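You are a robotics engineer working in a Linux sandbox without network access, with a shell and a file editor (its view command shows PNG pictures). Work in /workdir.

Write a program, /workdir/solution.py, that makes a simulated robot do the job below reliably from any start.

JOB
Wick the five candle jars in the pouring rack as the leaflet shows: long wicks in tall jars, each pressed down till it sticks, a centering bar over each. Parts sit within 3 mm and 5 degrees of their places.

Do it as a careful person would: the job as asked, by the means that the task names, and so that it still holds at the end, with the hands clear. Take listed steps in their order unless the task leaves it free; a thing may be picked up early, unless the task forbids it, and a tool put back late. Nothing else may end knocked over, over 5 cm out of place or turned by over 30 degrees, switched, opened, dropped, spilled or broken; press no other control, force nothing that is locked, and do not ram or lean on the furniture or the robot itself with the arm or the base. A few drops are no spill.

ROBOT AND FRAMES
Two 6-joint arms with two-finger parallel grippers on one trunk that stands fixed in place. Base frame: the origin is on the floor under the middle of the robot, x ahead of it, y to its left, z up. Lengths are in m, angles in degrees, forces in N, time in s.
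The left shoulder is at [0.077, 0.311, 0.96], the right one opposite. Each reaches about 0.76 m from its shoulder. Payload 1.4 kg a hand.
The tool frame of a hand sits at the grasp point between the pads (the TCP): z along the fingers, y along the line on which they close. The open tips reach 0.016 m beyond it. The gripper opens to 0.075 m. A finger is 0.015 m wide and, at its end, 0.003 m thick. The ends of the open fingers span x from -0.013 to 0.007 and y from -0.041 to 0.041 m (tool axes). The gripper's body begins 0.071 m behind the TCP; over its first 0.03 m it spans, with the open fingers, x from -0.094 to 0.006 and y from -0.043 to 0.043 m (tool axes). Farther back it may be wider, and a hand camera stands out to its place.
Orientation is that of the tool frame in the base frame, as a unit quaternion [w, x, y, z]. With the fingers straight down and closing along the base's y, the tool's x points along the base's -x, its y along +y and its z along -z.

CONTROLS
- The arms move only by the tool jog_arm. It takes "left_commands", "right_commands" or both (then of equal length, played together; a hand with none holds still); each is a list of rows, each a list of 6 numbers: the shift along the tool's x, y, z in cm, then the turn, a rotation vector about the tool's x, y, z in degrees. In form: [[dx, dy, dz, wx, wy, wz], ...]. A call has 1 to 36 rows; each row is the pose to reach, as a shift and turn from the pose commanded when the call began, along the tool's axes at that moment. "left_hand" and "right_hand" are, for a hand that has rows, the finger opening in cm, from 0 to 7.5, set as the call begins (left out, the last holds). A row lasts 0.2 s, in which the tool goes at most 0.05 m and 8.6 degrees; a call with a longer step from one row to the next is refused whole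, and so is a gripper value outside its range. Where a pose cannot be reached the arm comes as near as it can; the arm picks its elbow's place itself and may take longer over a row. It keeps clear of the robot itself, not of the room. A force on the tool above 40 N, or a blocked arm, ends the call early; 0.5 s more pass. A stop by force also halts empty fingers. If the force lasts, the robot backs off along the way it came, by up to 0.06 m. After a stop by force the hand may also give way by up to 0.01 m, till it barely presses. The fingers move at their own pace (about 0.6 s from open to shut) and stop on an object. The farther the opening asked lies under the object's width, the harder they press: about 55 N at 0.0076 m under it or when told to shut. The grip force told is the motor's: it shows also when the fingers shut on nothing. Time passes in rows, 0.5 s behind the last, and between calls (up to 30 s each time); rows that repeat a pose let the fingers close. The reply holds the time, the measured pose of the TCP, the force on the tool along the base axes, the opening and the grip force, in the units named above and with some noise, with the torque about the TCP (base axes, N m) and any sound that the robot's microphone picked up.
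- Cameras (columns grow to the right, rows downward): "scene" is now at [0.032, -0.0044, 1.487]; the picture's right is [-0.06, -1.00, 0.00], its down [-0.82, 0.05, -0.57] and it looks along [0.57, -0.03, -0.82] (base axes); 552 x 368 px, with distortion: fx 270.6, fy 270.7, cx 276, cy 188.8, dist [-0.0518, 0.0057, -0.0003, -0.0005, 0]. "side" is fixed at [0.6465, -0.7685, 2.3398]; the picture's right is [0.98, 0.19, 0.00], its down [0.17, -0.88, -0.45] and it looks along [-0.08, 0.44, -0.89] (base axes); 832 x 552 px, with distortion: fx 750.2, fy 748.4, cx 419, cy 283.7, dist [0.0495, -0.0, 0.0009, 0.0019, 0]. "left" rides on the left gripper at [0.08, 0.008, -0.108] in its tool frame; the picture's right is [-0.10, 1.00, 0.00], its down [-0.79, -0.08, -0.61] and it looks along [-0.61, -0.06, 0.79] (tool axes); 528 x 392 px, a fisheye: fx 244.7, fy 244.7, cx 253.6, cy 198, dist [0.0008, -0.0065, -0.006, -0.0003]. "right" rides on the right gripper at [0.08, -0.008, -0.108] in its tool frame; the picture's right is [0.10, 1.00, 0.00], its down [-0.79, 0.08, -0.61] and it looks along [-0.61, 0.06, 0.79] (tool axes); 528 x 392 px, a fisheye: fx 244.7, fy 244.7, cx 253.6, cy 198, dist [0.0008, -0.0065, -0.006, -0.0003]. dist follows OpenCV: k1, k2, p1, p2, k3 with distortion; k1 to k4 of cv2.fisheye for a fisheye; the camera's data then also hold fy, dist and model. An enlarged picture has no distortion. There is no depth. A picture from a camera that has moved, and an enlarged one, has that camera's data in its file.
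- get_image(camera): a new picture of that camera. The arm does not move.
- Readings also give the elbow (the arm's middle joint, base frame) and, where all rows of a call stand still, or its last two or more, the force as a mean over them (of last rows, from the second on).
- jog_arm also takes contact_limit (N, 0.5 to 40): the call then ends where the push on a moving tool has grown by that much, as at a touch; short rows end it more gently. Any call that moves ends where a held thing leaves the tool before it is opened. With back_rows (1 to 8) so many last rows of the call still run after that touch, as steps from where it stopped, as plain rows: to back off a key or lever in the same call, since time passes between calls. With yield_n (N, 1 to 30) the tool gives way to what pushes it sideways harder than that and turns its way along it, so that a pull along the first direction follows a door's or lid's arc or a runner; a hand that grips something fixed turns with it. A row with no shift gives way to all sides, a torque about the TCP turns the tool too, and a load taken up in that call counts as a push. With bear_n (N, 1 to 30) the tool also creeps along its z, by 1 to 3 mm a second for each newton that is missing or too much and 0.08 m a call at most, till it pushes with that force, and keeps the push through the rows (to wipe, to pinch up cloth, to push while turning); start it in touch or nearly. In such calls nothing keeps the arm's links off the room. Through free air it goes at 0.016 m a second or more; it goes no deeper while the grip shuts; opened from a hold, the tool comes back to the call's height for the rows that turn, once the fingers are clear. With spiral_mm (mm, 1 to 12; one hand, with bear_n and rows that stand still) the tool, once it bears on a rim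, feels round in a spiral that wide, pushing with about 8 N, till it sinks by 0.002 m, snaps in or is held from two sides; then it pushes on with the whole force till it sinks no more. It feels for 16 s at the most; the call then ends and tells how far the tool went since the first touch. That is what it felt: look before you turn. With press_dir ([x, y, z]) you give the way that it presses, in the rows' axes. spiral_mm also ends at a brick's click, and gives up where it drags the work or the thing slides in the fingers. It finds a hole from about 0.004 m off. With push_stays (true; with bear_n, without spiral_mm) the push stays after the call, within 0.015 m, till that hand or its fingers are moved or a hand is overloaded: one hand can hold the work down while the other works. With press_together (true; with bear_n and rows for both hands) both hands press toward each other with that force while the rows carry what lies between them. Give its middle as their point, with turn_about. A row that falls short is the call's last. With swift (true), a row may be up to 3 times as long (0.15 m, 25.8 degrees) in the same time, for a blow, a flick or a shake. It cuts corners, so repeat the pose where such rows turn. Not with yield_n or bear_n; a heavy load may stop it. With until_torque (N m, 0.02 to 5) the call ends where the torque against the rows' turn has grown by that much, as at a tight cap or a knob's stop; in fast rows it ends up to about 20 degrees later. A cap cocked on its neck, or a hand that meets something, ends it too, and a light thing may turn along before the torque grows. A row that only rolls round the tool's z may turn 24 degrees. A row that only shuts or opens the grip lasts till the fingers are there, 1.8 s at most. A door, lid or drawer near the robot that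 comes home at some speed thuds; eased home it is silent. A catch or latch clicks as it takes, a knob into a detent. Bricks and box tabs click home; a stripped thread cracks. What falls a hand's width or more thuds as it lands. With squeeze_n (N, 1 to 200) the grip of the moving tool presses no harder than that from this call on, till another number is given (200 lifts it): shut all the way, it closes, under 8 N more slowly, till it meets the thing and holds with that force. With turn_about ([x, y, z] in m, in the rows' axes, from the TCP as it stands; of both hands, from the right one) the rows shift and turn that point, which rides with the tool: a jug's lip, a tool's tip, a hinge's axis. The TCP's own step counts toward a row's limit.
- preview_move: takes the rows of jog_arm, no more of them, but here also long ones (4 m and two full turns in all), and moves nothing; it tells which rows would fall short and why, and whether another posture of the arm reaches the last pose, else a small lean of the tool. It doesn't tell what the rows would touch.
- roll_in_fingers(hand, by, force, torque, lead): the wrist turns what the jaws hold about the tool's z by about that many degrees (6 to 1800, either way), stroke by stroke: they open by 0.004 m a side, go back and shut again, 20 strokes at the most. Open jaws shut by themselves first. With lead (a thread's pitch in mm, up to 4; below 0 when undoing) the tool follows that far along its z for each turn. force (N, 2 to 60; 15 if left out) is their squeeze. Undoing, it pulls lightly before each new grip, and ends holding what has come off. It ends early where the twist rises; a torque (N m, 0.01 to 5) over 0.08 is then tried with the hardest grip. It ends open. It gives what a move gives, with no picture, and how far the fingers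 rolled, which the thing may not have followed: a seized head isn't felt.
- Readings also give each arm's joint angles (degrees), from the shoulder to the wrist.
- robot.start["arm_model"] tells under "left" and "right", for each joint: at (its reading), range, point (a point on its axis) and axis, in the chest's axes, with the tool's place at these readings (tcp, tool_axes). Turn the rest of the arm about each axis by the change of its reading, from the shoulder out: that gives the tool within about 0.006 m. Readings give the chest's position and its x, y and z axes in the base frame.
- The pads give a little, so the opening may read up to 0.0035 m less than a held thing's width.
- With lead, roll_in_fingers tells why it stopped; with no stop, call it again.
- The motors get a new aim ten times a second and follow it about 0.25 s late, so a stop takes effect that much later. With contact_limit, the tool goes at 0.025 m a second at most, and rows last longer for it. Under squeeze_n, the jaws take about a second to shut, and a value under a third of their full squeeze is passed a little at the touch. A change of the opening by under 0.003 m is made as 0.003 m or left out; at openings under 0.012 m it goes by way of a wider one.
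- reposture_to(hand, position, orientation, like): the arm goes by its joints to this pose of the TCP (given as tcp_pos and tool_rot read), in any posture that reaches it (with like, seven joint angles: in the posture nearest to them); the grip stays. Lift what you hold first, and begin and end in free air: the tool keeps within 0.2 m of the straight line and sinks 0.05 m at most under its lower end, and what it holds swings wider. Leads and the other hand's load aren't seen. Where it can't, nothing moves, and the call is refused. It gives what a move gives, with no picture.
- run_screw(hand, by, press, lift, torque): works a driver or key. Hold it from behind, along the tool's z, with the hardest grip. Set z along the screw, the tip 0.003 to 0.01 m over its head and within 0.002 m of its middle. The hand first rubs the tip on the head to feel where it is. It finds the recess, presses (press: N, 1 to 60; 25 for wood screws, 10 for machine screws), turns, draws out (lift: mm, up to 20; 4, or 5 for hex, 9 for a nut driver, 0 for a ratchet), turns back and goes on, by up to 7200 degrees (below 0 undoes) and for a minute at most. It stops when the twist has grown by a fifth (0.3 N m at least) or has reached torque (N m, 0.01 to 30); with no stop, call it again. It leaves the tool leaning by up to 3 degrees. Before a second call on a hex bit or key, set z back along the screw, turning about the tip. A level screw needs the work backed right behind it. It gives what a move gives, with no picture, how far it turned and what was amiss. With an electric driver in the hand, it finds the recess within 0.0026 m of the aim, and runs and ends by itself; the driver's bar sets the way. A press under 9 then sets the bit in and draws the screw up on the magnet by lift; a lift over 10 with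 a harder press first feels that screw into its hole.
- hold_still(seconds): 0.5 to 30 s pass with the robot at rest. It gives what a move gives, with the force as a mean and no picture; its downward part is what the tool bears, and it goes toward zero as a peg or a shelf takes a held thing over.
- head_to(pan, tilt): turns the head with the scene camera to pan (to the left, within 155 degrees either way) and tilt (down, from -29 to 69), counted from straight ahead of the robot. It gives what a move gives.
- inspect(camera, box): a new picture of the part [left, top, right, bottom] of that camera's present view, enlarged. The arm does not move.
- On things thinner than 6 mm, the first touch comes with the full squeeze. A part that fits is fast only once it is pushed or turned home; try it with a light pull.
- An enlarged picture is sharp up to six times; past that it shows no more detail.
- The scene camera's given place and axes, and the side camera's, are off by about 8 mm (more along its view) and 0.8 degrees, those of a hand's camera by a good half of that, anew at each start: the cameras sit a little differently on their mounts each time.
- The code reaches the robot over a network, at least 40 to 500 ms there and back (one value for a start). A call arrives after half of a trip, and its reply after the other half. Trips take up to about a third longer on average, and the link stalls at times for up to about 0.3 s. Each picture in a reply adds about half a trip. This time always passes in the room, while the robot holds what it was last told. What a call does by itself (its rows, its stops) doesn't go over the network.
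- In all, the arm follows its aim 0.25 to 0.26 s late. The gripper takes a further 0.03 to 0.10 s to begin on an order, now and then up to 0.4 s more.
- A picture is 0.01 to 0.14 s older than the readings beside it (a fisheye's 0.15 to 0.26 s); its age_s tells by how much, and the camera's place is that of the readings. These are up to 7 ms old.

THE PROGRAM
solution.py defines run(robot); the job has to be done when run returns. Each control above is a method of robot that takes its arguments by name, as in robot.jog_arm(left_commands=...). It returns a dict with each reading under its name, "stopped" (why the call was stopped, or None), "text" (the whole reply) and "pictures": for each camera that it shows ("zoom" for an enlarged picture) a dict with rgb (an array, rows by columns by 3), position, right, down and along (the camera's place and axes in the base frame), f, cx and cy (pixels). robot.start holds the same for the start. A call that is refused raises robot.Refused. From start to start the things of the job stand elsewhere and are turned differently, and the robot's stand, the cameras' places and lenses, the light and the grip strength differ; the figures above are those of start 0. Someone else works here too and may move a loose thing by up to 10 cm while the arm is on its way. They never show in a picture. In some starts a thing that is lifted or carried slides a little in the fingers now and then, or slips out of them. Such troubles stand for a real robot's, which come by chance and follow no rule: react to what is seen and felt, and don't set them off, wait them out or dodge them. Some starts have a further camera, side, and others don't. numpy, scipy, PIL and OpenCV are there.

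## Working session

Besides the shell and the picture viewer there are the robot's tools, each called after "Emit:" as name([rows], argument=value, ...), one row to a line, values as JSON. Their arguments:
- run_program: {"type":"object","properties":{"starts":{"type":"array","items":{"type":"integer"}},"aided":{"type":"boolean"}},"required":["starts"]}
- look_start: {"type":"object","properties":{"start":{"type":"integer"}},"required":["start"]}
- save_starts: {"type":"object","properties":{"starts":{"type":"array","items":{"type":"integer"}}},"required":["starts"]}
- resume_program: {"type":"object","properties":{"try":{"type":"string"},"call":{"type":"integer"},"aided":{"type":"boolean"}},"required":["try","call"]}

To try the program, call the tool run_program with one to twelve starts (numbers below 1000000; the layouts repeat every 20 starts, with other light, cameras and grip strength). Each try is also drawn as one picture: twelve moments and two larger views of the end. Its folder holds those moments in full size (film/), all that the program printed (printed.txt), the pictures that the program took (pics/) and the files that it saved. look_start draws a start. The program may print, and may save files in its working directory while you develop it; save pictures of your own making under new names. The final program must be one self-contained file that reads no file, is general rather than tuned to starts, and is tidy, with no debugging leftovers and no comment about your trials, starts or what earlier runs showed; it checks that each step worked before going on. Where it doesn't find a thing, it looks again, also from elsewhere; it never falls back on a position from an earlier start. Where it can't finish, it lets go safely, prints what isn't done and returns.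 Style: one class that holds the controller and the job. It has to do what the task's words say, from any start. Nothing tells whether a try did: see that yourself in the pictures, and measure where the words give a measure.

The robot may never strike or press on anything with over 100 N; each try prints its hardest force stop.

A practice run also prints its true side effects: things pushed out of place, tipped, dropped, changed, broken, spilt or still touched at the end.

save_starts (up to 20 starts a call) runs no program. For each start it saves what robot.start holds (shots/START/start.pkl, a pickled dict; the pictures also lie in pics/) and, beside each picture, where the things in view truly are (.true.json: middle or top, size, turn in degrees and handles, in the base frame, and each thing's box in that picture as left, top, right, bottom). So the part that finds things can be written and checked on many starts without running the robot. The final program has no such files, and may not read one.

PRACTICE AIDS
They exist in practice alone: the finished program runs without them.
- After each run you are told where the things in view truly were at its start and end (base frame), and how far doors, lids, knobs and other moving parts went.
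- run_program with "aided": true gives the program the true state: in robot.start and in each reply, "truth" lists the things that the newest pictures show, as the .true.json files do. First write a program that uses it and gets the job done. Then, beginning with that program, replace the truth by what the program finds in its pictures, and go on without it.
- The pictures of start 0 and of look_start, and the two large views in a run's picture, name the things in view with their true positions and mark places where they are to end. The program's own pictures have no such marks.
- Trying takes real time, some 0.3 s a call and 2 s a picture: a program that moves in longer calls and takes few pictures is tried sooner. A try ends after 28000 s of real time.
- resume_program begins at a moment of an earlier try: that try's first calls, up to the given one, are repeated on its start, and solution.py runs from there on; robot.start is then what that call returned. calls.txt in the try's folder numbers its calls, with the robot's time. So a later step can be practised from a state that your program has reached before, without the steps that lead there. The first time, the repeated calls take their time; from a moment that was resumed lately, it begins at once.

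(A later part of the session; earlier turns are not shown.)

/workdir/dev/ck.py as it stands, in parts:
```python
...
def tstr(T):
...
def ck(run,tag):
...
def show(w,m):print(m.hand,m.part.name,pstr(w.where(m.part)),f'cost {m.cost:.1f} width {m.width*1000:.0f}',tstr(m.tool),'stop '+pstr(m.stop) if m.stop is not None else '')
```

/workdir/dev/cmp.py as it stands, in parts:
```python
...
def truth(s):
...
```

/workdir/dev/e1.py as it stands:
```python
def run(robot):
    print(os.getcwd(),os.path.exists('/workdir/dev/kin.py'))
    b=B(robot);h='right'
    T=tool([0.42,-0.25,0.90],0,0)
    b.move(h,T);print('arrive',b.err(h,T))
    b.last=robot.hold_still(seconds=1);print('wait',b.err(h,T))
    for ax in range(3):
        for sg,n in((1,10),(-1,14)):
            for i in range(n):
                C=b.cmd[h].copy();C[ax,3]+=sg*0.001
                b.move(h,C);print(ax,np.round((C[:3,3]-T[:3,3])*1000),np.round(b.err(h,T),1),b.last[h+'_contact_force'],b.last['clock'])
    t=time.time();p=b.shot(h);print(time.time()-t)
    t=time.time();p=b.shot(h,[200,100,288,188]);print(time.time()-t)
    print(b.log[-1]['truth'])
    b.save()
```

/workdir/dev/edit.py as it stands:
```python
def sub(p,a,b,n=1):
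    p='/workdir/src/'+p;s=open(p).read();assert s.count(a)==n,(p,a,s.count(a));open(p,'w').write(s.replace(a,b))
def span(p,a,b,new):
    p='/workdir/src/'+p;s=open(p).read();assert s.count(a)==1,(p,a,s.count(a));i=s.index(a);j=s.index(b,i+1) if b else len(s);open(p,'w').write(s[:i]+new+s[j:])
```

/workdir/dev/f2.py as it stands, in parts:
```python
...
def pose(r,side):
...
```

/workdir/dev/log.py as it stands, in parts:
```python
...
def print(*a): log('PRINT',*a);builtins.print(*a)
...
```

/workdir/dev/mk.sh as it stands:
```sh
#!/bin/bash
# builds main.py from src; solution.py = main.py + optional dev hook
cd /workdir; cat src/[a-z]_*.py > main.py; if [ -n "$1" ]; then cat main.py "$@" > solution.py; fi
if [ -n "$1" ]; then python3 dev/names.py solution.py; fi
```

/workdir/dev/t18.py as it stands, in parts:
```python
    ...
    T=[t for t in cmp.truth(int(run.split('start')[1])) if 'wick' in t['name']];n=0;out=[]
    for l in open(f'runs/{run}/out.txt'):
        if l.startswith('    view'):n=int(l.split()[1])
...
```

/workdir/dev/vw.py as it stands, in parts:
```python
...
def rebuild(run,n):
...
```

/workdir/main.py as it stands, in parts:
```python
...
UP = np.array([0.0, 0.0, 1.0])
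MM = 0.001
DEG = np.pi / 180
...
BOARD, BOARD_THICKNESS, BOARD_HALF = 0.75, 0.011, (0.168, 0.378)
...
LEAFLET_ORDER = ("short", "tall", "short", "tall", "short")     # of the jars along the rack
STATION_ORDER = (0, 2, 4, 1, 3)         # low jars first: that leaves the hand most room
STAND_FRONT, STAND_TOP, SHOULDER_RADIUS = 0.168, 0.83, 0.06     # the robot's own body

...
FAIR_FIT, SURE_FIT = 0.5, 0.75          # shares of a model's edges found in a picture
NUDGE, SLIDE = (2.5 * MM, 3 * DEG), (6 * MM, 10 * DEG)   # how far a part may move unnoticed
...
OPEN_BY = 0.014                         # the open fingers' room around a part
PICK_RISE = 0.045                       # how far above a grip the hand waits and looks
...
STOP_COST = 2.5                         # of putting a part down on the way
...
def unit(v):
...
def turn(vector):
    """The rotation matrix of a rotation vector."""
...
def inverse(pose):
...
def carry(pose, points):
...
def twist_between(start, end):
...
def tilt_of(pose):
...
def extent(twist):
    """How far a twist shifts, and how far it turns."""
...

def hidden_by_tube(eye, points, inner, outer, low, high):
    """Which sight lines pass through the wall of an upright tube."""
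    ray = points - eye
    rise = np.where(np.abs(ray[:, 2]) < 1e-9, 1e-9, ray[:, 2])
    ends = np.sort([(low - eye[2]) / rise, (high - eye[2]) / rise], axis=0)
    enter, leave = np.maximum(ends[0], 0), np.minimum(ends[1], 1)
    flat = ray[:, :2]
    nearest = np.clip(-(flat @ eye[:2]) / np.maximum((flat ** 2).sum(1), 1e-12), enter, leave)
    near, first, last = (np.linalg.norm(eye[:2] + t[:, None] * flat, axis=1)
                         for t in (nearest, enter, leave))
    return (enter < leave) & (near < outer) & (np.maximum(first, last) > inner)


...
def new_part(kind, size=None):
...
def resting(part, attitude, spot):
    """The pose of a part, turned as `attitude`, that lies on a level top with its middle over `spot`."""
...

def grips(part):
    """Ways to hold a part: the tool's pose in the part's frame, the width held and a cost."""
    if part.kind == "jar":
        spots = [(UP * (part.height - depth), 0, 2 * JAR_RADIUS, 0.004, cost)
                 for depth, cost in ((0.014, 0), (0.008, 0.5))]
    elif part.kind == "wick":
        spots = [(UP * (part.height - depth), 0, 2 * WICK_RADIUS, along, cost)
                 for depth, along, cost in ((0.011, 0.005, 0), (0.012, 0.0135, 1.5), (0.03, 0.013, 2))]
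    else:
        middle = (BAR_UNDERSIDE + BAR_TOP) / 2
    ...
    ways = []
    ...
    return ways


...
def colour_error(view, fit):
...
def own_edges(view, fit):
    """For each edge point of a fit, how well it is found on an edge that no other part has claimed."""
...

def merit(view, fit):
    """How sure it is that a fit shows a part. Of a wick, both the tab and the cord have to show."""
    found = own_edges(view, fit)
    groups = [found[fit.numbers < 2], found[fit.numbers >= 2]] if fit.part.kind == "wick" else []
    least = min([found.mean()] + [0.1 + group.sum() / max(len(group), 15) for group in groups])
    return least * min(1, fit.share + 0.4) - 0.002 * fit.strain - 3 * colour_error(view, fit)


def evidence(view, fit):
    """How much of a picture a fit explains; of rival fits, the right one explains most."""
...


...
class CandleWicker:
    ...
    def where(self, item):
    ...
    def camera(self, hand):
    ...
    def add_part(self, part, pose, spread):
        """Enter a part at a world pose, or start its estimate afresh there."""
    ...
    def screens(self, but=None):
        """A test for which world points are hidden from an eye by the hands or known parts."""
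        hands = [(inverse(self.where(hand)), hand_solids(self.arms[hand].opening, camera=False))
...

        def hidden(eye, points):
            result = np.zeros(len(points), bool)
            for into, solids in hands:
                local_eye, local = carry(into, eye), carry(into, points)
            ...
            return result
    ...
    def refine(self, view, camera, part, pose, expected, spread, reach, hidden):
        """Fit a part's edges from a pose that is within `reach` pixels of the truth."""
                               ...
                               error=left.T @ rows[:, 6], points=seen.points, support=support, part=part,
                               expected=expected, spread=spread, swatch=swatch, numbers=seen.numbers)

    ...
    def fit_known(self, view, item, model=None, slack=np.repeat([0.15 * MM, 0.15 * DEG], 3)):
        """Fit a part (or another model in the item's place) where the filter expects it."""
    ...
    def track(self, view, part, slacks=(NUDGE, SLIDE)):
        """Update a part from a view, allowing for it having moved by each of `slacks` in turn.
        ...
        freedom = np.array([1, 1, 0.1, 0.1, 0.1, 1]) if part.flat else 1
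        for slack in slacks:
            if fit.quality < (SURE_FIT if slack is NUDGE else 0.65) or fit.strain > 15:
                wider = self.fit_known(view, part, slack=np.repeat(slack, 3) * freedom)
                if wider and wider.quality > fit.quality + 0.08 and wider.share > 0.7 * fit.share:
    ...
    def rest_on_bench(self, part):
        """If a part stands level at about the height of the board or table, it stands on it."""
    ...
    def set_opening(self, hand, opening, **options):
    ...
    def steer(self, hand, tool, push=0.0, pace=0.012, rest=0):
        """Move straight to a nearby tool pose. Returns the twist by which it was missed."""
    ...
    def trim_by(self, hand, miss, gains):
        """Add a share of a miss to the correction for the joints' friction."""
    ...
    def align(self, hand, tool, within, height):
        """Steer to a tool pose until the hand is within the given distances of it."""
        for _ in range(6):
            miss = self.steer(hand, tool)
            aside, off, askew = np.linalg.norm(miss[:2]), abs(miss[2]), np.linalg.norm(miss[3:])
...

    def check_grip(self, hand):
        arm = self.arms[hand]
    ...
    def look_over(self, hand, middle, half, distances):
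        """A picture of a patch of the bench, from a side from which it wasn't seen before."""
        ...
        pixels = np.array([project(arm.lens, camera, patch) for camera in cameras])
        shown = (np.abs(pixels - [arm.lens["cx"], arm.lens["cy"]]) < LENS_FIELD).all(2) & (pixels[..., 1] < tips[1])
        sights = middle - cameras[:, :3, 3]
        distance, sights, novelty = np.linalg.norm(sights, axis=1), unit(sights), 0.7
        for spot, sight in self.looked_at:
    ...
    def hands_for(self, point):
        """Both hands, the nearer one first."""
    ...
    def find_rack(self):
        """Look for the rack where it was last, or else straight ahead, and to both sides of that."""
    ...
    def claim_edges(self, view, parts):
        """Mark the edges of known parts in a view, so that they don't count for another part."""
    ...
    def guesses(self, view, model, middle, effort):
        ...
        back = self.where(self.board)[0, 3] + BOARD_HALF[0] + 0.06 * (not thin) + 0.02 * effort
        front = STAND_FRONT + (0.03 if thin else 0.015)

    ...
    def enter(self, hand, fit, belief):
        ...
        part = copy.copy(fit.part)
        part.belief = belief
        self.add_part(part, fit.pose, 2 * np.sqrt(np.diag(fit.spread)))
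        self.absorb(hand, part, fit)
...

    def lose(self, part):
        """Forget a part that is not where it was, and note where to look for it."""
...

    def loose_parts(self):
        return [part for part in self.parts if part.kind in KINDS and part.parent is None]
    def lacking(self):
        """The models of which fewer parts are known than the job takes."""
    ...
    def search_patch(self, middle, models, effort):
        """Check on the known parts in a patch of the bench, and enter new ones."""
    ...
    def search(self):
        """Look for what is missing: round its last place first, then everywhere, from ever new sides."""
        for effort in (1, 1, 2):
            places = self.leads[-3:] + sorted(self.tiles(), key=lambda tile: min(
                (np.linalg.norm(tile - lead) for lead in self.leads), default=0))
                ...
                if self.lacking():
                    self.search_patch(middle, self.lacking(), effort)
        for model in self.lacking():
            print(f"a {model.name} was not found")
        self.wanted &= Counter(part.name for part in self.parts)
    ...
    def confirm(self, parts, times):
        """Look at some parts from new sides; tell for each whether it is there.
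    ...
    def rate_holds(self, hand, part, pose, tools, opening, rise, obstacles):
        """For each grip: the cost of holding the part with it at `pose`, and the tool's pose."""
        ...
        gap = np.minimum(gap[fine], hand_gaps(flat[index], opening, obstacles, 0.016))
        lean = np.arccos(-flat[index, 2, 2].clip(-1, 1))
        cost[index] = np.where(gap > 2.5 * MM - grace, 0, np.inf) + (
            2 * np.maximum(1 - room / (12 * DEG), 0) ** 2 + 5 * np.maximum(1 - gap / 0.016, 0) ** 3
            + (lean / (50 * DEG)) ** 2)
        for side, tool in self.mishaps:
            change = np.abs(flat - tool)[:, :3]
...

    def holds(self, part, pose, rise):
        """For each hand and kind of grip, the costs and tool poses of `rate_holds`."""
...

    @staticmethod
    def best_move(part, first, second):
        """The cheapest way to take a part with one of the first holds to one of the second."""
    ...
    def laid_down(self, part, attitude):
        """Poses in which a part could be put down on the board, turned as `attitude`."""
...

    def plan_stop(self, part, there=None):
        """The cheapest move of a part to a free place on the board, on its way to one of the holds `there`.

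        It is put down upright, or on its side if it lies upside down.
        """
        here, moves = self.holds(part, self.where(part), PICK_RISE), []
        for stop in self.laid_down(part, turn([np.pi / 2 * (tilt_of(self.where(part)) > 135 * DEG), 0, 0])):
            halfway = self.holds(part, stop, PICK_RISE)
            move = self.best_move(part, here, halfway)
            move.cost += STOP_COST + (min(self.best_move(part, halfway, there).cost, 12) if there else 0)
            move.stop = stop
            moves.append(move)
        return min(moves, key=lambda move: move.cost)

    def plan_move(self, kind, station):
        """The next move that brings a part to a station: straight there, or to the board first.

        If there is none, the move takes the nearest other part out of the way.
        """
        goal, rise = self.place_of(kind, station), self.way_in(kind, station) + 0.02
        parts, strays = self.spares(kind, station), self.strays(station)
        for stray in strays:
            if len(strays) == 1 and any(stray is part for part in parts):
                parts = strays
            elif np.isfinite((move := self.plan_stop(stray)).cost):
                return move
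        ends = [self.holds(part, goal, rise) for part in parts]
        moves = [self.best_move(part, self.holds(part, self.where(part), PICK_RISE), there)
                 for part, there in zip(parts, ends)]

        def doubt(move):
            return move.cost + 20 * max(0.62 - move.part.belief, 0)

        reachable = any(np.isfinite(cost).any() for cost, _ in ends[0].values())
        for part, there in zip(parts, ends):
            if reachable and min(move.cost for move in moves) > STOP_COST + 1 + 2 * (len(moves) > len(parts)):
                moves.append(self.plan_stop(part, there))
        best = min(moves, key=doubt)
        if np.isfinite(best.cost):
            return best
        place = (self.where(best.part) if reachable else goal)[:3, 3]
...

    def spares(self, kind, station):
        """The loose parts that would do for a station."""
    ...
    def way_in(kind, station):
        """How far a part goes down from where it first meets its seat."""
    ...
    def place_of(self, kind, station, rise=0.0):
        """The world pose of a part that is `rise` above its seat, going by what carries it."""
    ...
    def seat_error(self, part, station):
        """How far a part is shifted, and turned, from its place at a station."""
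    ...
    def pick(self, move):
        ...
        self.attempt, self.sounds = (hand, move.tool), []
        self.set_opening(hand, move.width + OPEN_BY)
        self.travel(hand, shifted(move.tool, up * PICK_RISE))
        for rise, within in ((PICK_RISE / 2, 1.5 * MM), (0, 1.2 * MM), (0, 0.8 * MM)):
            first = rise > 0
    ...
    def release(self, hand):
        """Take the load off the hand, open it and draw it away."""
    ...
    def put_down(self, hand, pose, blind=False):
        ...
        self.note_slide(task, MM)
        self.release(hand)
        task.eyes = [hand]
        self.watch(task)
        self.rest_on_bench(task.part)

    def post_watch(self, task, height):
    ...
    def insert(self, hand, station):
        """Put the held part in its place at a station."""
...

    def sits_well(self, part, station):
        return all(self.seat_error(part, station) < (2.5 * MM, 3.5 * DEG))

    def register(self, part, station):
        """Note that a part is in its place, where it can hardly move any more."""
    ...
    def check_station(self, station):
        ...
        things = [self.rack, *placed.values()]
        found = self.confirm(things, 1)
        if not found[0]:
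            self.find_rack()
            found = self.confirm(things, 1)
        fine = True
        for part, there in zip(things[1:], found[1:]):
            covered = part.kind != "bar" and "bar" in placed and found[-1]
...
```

View /workdir/v/a.png

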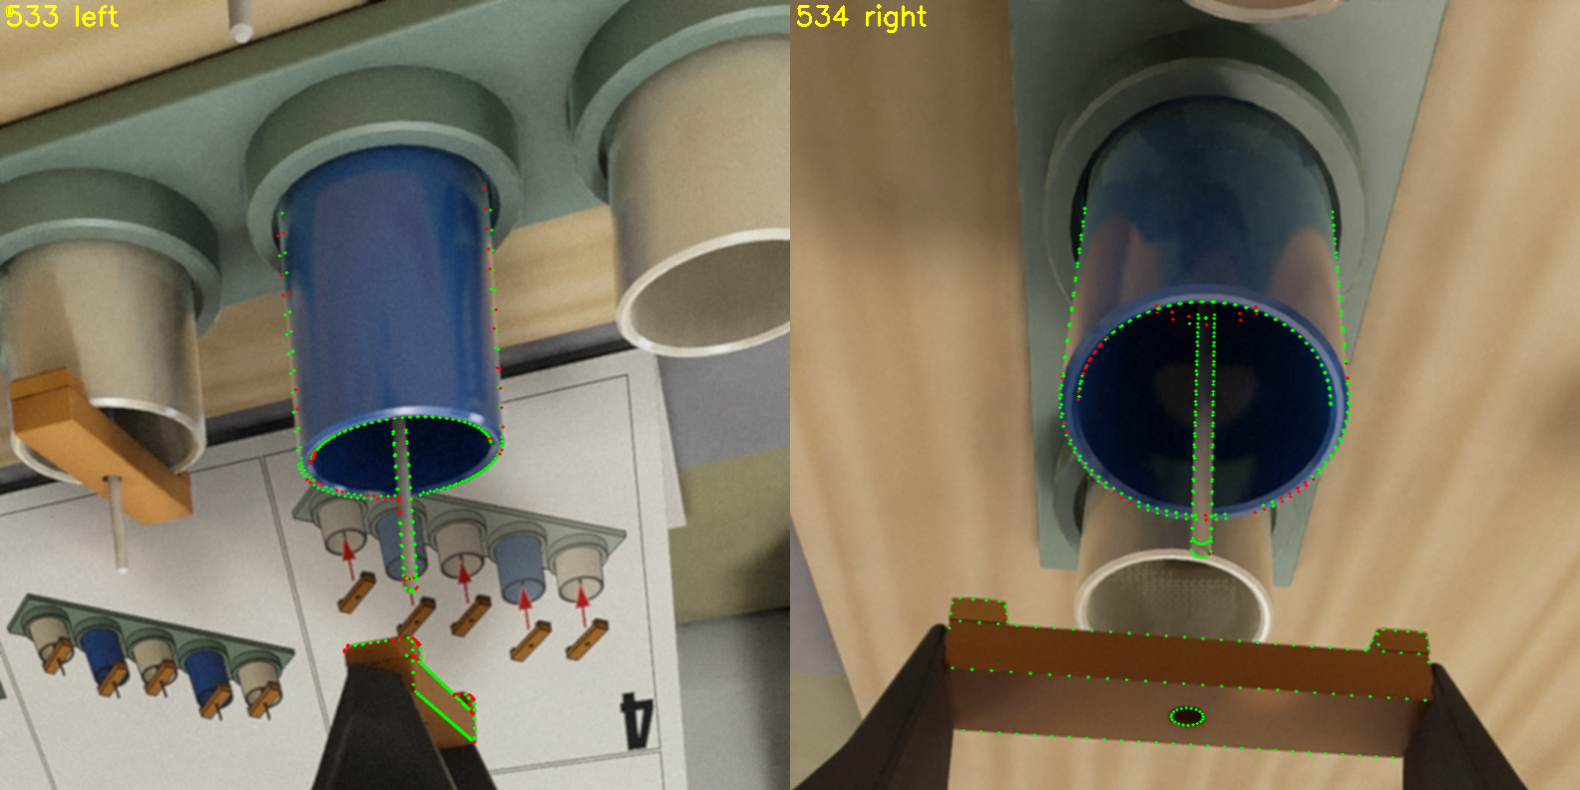

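```bash
cd /workdir && export OMP_NUM_THREADS=1 && cp main.py /tmp/main_v2.py && cat > /tmp/e.py <<'EOF'
import sys;sys.path.insert(0,'/workdir/dev')
from edit import *
sub('a_head.py','STAND_FRONT, STAND_TOP, SHOULDER_RADIUS = 0.168, 0.83, 0.06 ','STAND_FRONT, STAND_TOP, SHOULDER_RADIUS = 0.16, 0.862, 0.06 ')
sub('a_head.py','''STATION_ORDER = (''','''ROLLS = {"jar": (0, 90, 180), "wick": (0, 96), "bar": (0, 90, 180)}     # tilts (degrees) at which they rest
STATION_ORDER = (''')
sub('a_head.py','''def hidden_by_tube(''','''def hidden_by_stand(eyes, points):
    """Which sight lines pass through the plate that the robot's arms stand on."""
    ahead = np.maximum(points[..., 0] - eyes[..., 0], 1e-6)
    height = eyes[..., 2] + (points[..., 2] - eyes[..., 2]) * (STAND_FRONT - eyes[..., 0]) / ahead
    return (eyes[..., 0] < STAND_FRONT) & (height < STAND_TOP)


def hidden_by_tube(''')
sub('a_head.py','''def grips(part):''','''def settled(part, pose):
    """The pose into which a part tips when it is let go on the board in this one."""
    tilt = tilt_of(pose)
    roll = min(np.array(ROLLS[part.kind]) * DEG, key=lambda roll: abs(roll - tilt))
    attitude = turn(unit(np.cross(UP, pose[:3, 2])) * (roll - tilt)) @ pose[:3, :3]
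    return resting(part, attitude, np.array([*carry(pose, UP * part.height / 2)[:2], BOARD]))


def grips(part):''')
span('b_vision.py','def merit(','def evidence(','''def merit(view, fit):
    """How sure it is that a fit shows a part: its edges have to show in every direction."""
    found, normals = own_edges(view, fit), fit.normals
    shares = np.linalg.eigvals(np.linalg.solve(normals.T @ normals + 2 * np.eye(2), normals.T * found @ normals))
    least = min(found.mean(), shares.real.min() + 0.15)
    return least * min(1, fit.share + 0.4) - 0.002 * fit.strain - 3 * colour_error(view, fit)


''')
sub('c_filter.py','numbers=seen.numbers)','normals=seen.normals)')
sub('c_filter.py','''hidden from an eye by the hands or known parts."""''','''hidden from an eye by the robot or known parts."""''')
sub('c_filter.py','''            result = np.zeros(len(points), bool)
''','''            result = hidden_by_stand(eye, points)
''')
sub('d_track.py','''        for slack in slacks:
            if fit.quality < (SURE_FIT if slack is NUDGE else 0.65) or fit.strain > 15:
''','''        seated = part.parent is not None and part.parent not in HANDS
        for slack in slacks[:1] if seated and part.kind == "wick" else slacks:
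            if fit.quality < (0.55 if seated else SURE_FIT if slack is NUDGE else 0.65) or fit.strain > 15:
''')
span('e_move.py','''        for _ in range(6):
            miss = self.steer(hand, tool)''','''    def check_grip''','''        for grace in 1.15 ** np.arange(10):
            miss = self.steer(hand, tool)
            aside, off, askew = np.linalg.norm(miss[:2]), abs(miss[2]), np.linalg.norm(miss[3:])
            if max(aside / within, off / height, askew / (0.8 * DEG)) < grace and max(aside, off) < 4 * MM:
                return
            self.trim_by(hand, miss, np.repeat([0.8 if aside > 1.5 * MM else 0.5,
                                                0.7 * (off > 0.7 * height),
                                                0.6 * (askew > 0.5 * DEG)], [2, 1, 3]) / grace ** 0.5)
        raise RuntimeError(f"the {hand} hand doesn't get to its place")

''')
sub('f_find.py','''(pixels[..., 1] < tips[1])
''','''(pixels[..., 1] < tips[1])
        shown &= ~hidden_by_stand(cameras[:, None, :3, 3], patch)
''')
sub('f_find.py','front = STAND_FRONT + (0.03 if thin else 0.015)','front = STAND_FRONT + (0.035 if thin else 0.015)')
sub('f_find.py','''        part.belief = belief
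''','''        part.sure = belief > SURE_FIT - 0.05 and tilt_of(fit.pose) < 30 * DEG
        if not part.sure:
            self.looked_at.append((fit.pose[:3, 3], unit(fit.pose[:3, 3] - fit.camera[:3, 3])))
''')
span('f_find.py','''    def lose(self, part):''','''    def loose_parts''','''    def verify(self, part):
        """Look at a doubtful find from other sides, and forget it if it isn't there."""
        middle, doubts = np.array([*self.where(part)[:2, 3], BOARD]), 0
        for hand in self.hands_for(middle) * 2:
            view = self.look_over(hand, middle, (0.06, 0.06), (0.3, 0.36))
            fit = view and self.fit_known(view, part, slack=np.repeat(NUDGE, 3))
            if fit and fit.share > 0.6:
                self.claim_edges(view, [other for other in self.parts if other is not part])
                if merit(view, fit) > FAIR_FIT and self.track(view, part):
                    self.rest_on_bench(part)
                    break
                doubts += 1 + (merit(view, fit) < 0.35)
                if doubts > 1:
                    self.forget(part)
                    break
        part.sure = True

    def verify_finds(self):
        for part in self.loose_parts():
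            if not part.sure:
                self.verify(part)

    def forget(self, part):
        self.parts = [known for known in self.parts if known is not part]

    def lose(self, part):
        """Forget a part that is not where it was, and note where to look for it."""
        self.leads.append(np.array([*self.where(part)[:2, 3], BOARD]))
        self.forget(part)

''')
sub('f_find.py','''        for effort in (1, 1, 2):
            places''','''        self.verify_finds()
        for effort in (1, 1, 2):
            places''')
sub('f_find.py','''                    self.search_patch(middle, self.lacking(), effort)
''','''                    self.search_patch(middle, self.lacking(), effort)
                    self.verify_finds()
''')
# planning
sub('g_plan.py','''        lean = np.arccos(-flat[index, 2, 2].clip(-1, 1))
''','''        arm, lean = self.arms[hand], np.arccos(-flat[index, 2, 2].clip(-1, 1))
        unseen = hidden_by_stand((flat[index] @ arm.mount)[:, :3, 3], pose[:3, 3] - [0.015, 0, 0])
        across = np.abs(np.arctan2(*(pose[:3, 3] - arm.points[0])[1::-1]))
''')
sub('g_plan.py','''            + (lean / (50 * DEG)) ** 2)
''','''            + (lean / (50 * DEG)) ** 2 + 2 * unseen + max(across / DEG - 60, 0) / 8)
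''')
span('g_plan.py','''    def holds(self''','''    @staticmethod
    def best_move''','''    def holds(self, part, pose, rise, without=None):
        """For each hand and kind of grip, the costs and tool poses of `rate_holds`."""
        obstacles = self.obstacles(but=[part, without])
        return {(hand, number): self.rate_holds(hand, part, pose, way.tools, way.width + OPEN_BY,
                                                rise, obstacles)
                for hand in HANDS for number, way in enumerate(part.grips)}

''')
span('g_plan.py','''    def plan_stop(self''','''    def spares(self''','''    def plan_stop(self, part, there=None):
        """The cheapest move of a part to a free place on the board, on its way to one of the holds `there`.

        It is put down upright if it can be. Else it is put down less far turned, at a place
        from which it can be turned on; a bar may be let go a little early, to tip the rest of the way.
        """
        here, best = self.holds(part, self.where(part), PICK_RISE), None
        for roll in ROLLS[part.kind]:
            further = roll - tilt_of(self.where(part)) / DEG
            if further > 45 or (best is not None and np.isfinite(best.cost)):
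                break
            onward = {}
            for short in (0, 15) if part.kind == "bar" and further < -45 else (0,):
                for stop in self.laid_down(part, turn([(roll + short) * DEG, 0, 0])):
                    halfway = self.holds(part, stop, PICK_RISE)
                    after = self.holds(part, settled(part, stop), PICK_RISE) if short else halfway
                    rest = STOP_COST + short / 15 + (min(self.best_move(part, after, there).cost, 12) if there else 0)
                    move = self.best_move(part, here, halfway)
                    move.cost, move.stop = move.cost + rest, stop
                    best = move if best is None or move.cost < best.cost else best
                    for key, (cost, _) in halfway.items():
                        onward[key] = (np.minimum(onward.get(key, [np.inf])[0], cost + rest), None)
            there = onward
        return best

    def plan_move(self, kind, station):
        """The next move that brings a part to a station: straight there, or to the board first.

        If there is none, the move takes another part out of the way.
        """
        goal, rise = self.place_of(kind, station), self.way_in(kind, station) + 0.02
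        parts, strays = self.spares(kind, station), self.strays(station)
        for stray in strays:
            if len(strays) == 1 and any(stray is part for part in parts):
                parts = strays
            elif np.isfinite((move := self.plan_stop(stray)).cost):
                return move
        ends = [self.holds(part, goal, rise) for part in parts]
        moves = [self.best_move(part, self.holds(part, self.where(part), PICK_RISE), there)
                 for part, there in zip(parts, ends)]
        reachable = any(np.isfinite(cost).any() for cost, _ in ends[0].values())
        for part, there in zip(parts, ends):
            if reachable and min(move.cost for move in moves) > STOP_COST + 1 + 2 * (len(moves) > len(parts)):
                moves.append(self.plan_stop(part, there))
        best = min(moves, key=lambda move: move.cost)
        if np.isfinite(best.cost):
            return best
        for part in parts:
            for other in self.blockers(part, *((self.where(part), PICK_RISE) if reachable else (goal, rise))):
                if np.isfinite((move := self.plan_stop(other)).cost):
                    return move
        parts[0].sure = False
        raise RuntimeError(f"no hand can bring a {parts[0].name} to its place")

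    def blockers(self, part, pose, rise):
        """The loose parts that cost most of the ways to hold a part at a pose, the worst first."""
        def ways(without):
            return sum(np.isfinite(cost).sum() for cost, _ in self.holds(part, pose, rise, without).values())

        now = ways(None)
        gains = [(ways(other) - now, other) for other in self.loose_parts()
                 if other is not part and np.linalg.norm((self.where(other) - pose)[:3, 3]) < 0.15]
        return [other for gain, other in sorted(gains, key=lambda option: -option[0]) if gain > 0.2 * now]

''')
sub('h_handle.py','''            self.set_opening(hand, move.width + OPEN_BY)
            raise RuntimeError(f"the fingers missed''','''            self.set_opening(hand, move.width + OPEN_BY)
            part.sure = False
            raise RuntimeError(f"the fingers missed''')
sub('h_handle.py','''        self.release(hand)
        task.eyes = [hand]
''','''        self.release(hand)
        if any(extent(twist_between(pose, settled(task.part, pose))) > (np.inf, 5 * DEG)):
            self.add_part(task.part, settled(task.part, self.where(task.part)), np.repeat(NUDGE, 3))
        task.eyes = [hand]
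''')
span('h_handle.py','''    def sits_well(''','''    def register(''','''    def sits_well(self, part, station):
        return all(self.seat_error(part, station) < ((4 if part.kind == "wick" else 2.8) * MM, 4 * DEG))

''')
span('i_job.py','''        found = self.confirm(things, 1)
        if not found[0]:''','''        fine = True''','''        found = self.confirm(things, 1)
        if not found[0]:
            self.find_rack()
        if not found[0] or not all(self.sits_well(part, station) for part in placed.values()):
            found = self.confirm(things, 2)
''')
EOF
python3 /tmp/e.py && sed -i 's/f"{getattr(p,.belief.,0):.2f}"/getattr(p,"sure","")/; s/,.check_length.,/,"check_length","verify","forget",/' dev/log.py && bash dev/mk.sh dev/log.py && grep -n "belief" src/*.py dev/log.py | cut -c1-140
```

```text
src/f_find.py:215:    def enter(self, hand, fit, belief):
src/f_find.py:218:        part.sure = belief > SURE_FIT - 0.05 and tilt_of(fit.pose) < 30 * DEG
dev/log.py:120:def _(old,s,hand,fit,belief):
dev/log.py:121:    p=old(s,hand,fit,belief);log('    ENTER',p.name,f'{belief:.2f}',pstr(s.where(p)));_cur[1].append((p.kind,p.size,slim(fit)
```

```bash
cd /workdir && export OMP_NUM_THREADS=1 && cat > /tmp/e.py <<'EOF'
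import sys;sys.path.insert(0,'/workdir/dev')
from edit import *
sub('h_handle.py','if any(extent(twist_between(pose, settled(task.part, pose))) > (np.inf, 5 * DEG)):','if abs(tilt_of(pose) - tilt_of(settled(task.part, pose))) > 5 * DEG:')
EOF
python3 /tmp/e.py; bash dev/mk.sh; cat > /tmp/t.py <<'EOF'
import sys;sys.path[:0]=['dev','.']
from ck import *
w=ck('015_start7',883);w.mishaps=[]
for _ in range(5):
    t=time.time();m=w.plan_move('bar',3);show(w,m);print(time.time()-t)
    if m.stop is None:break
    hold=inverse(w.where(m.part))@m.tool
    c,tl=w.rate_holds(m.hand,m.part,m.stop,hold[None],m.width+OPEN_BY,.02,w.obstacles(but=[m.part]));print('   put',c,tstr(tl[0]))
    w.add_part(m.part,settled(m.part,m.stop),[MM]*3+[DEG]*3)
EOF
python3 /tmp/t.py
```

```text
right bar (287.6 61.4 753.1) t179.5 y97.3 cost 15.4 width 16 (287.6 60.9 758.6) head97 lean-0 side-0 stop (383.8 9.3 763.0) t180.0 y0.0
24.059325456619263
   put [0.] (383.3 9.3 768.5) head0 lean0 side-0
left bar (383.8 9.3 763.0) t180.0 y0.0 cost 15.3 width 16 (383.3 9.3 768.5) head0 lean-0 side-0 stop (383.8 9.3 763.0) t180.0 y0.0
24.251821041107178
   put [0.] (383.3 9.3 768.5) head0 lean-0 side-0
left bar (383.8 9.3 763.0) t180.0 y0.0 cost 15.3 width 16 (383.3 9.3 768.5) head0 lean-0 side-0 stop (383.8 9.3 763.0) t180.0 y0.0
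25.953654289245605
   put [0.] (383.3 9.3 768.5) head0 lean-0 side-0
left bar (383.8 9.3 763.0) t180.0 y0.0 cost 15.3 width 16 (383.3 9.3 768.5) head0 lean-0 side-0 stop (383.8 9.3 763.0) t180.0 y0.0
26.498525619506836
   put [0.] (383.3 9.3 768.5) head0 lean-0 side-0
left bar (383.8 9.3 763.0) t180.0 y0.0 cost 15.3 width 16 (383.3 9.3 768.5) head0 lean-0 side-0 stop (383.8 9.3 763.0) t180.0 y0.0
25.59953260421753
   put [0.] (383.3 9.3 768.5) head0 lean-0 side-0
```

```bash
cd /workdir && export OMP_NUM_THREADS=1 && cat > dev/t19.py <<'EOF'
# merit of entered parts under the present code, real against phantom
from vw import *
import glob,cmp,re
for run in sys.argv[1:]:
    T=cmp.truth(int(run.split('start')[1]));n=0;out=[]
    for l in open(f'runs/{run}/out.txt'):
        if l.startswith('    view'):n=int(l.split()[1])
        if l.startswith('FILL'):break
        if 'ENTER' in l:
            w,v,d=rebuild(run,n);k,sz,f=d['fits'][-1];p=new_part(k,sz);w.claim_edges(v,w.parts)
            g=w.refine(v,f.camera,p,f.pose,f.pose,np.diag(np.repeat([MM,2*DEG],3)**2),3,w.screens())
            c=carry(f.pose,UP*p.height/2);dist=min(np.linalg.norm(c-t['centre']) for t in T if k in t['name'])
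            out.append(f"{'' if dist<.025 else 'X'}{k[0]}{l.split('ENTER')[1].split('(')[0].split()[-1][2:]}>{merit(v,g)*100 if g else 0:.0f}")
    print(run,' '.join(out))
EOF
python3 dev/t19.py 015_start10 015_start16 015_start11 015_start7 015_start12 015_start4
```

```text
015_start10 b79>77 b81>85 b72>76 b79>75 w79>80 w77>78 w77>78 j54>62 w75>80 b67>72 j73>73 j61>64 Xj57>38 Xj62>34 j79>80 j75>77 Xj58>38 Xw56>56
015_start16 b81>84 b84>83 b82>84 b75>77 j55>84 w70>67 w66>70 w76>79 b83>86 w79>79 w79>77 j74>76 j84>86 j76>73 Xj60>32 Xj58>27 j78>79 j67>71 Xj64>41 Xj60>39
015_start11 b80>84 b80>81 b83>81 b79>78 b81>80 w69>72 w67>68 w68>70 w81>82 j65>82 j70>69 j87>88 j76>76 j63>61 w81>84
015_start7 b62>66 b80>80 b80>80 b80>80 w73>74 w78>73 w70>74 w74>75 j78>79 w74>73 b73>72 j74>73 j76>75 j72>71 j85>88
015_start12 b85>84 b84>86 b77>75 b84>85 w70>67 w66>67 w71>71 j63>66 b75>75 w77>80 j72>73 j57>57 j69>70 j59>65 w71>73 j60>62
015_start4 b83>88 b84>84 b81>84 b76>76 w83>85 w79>83 w75>80 b73>75 w74>74 w70>64 j63>73 j80>82 j68>71 j59>74 j68>79
```

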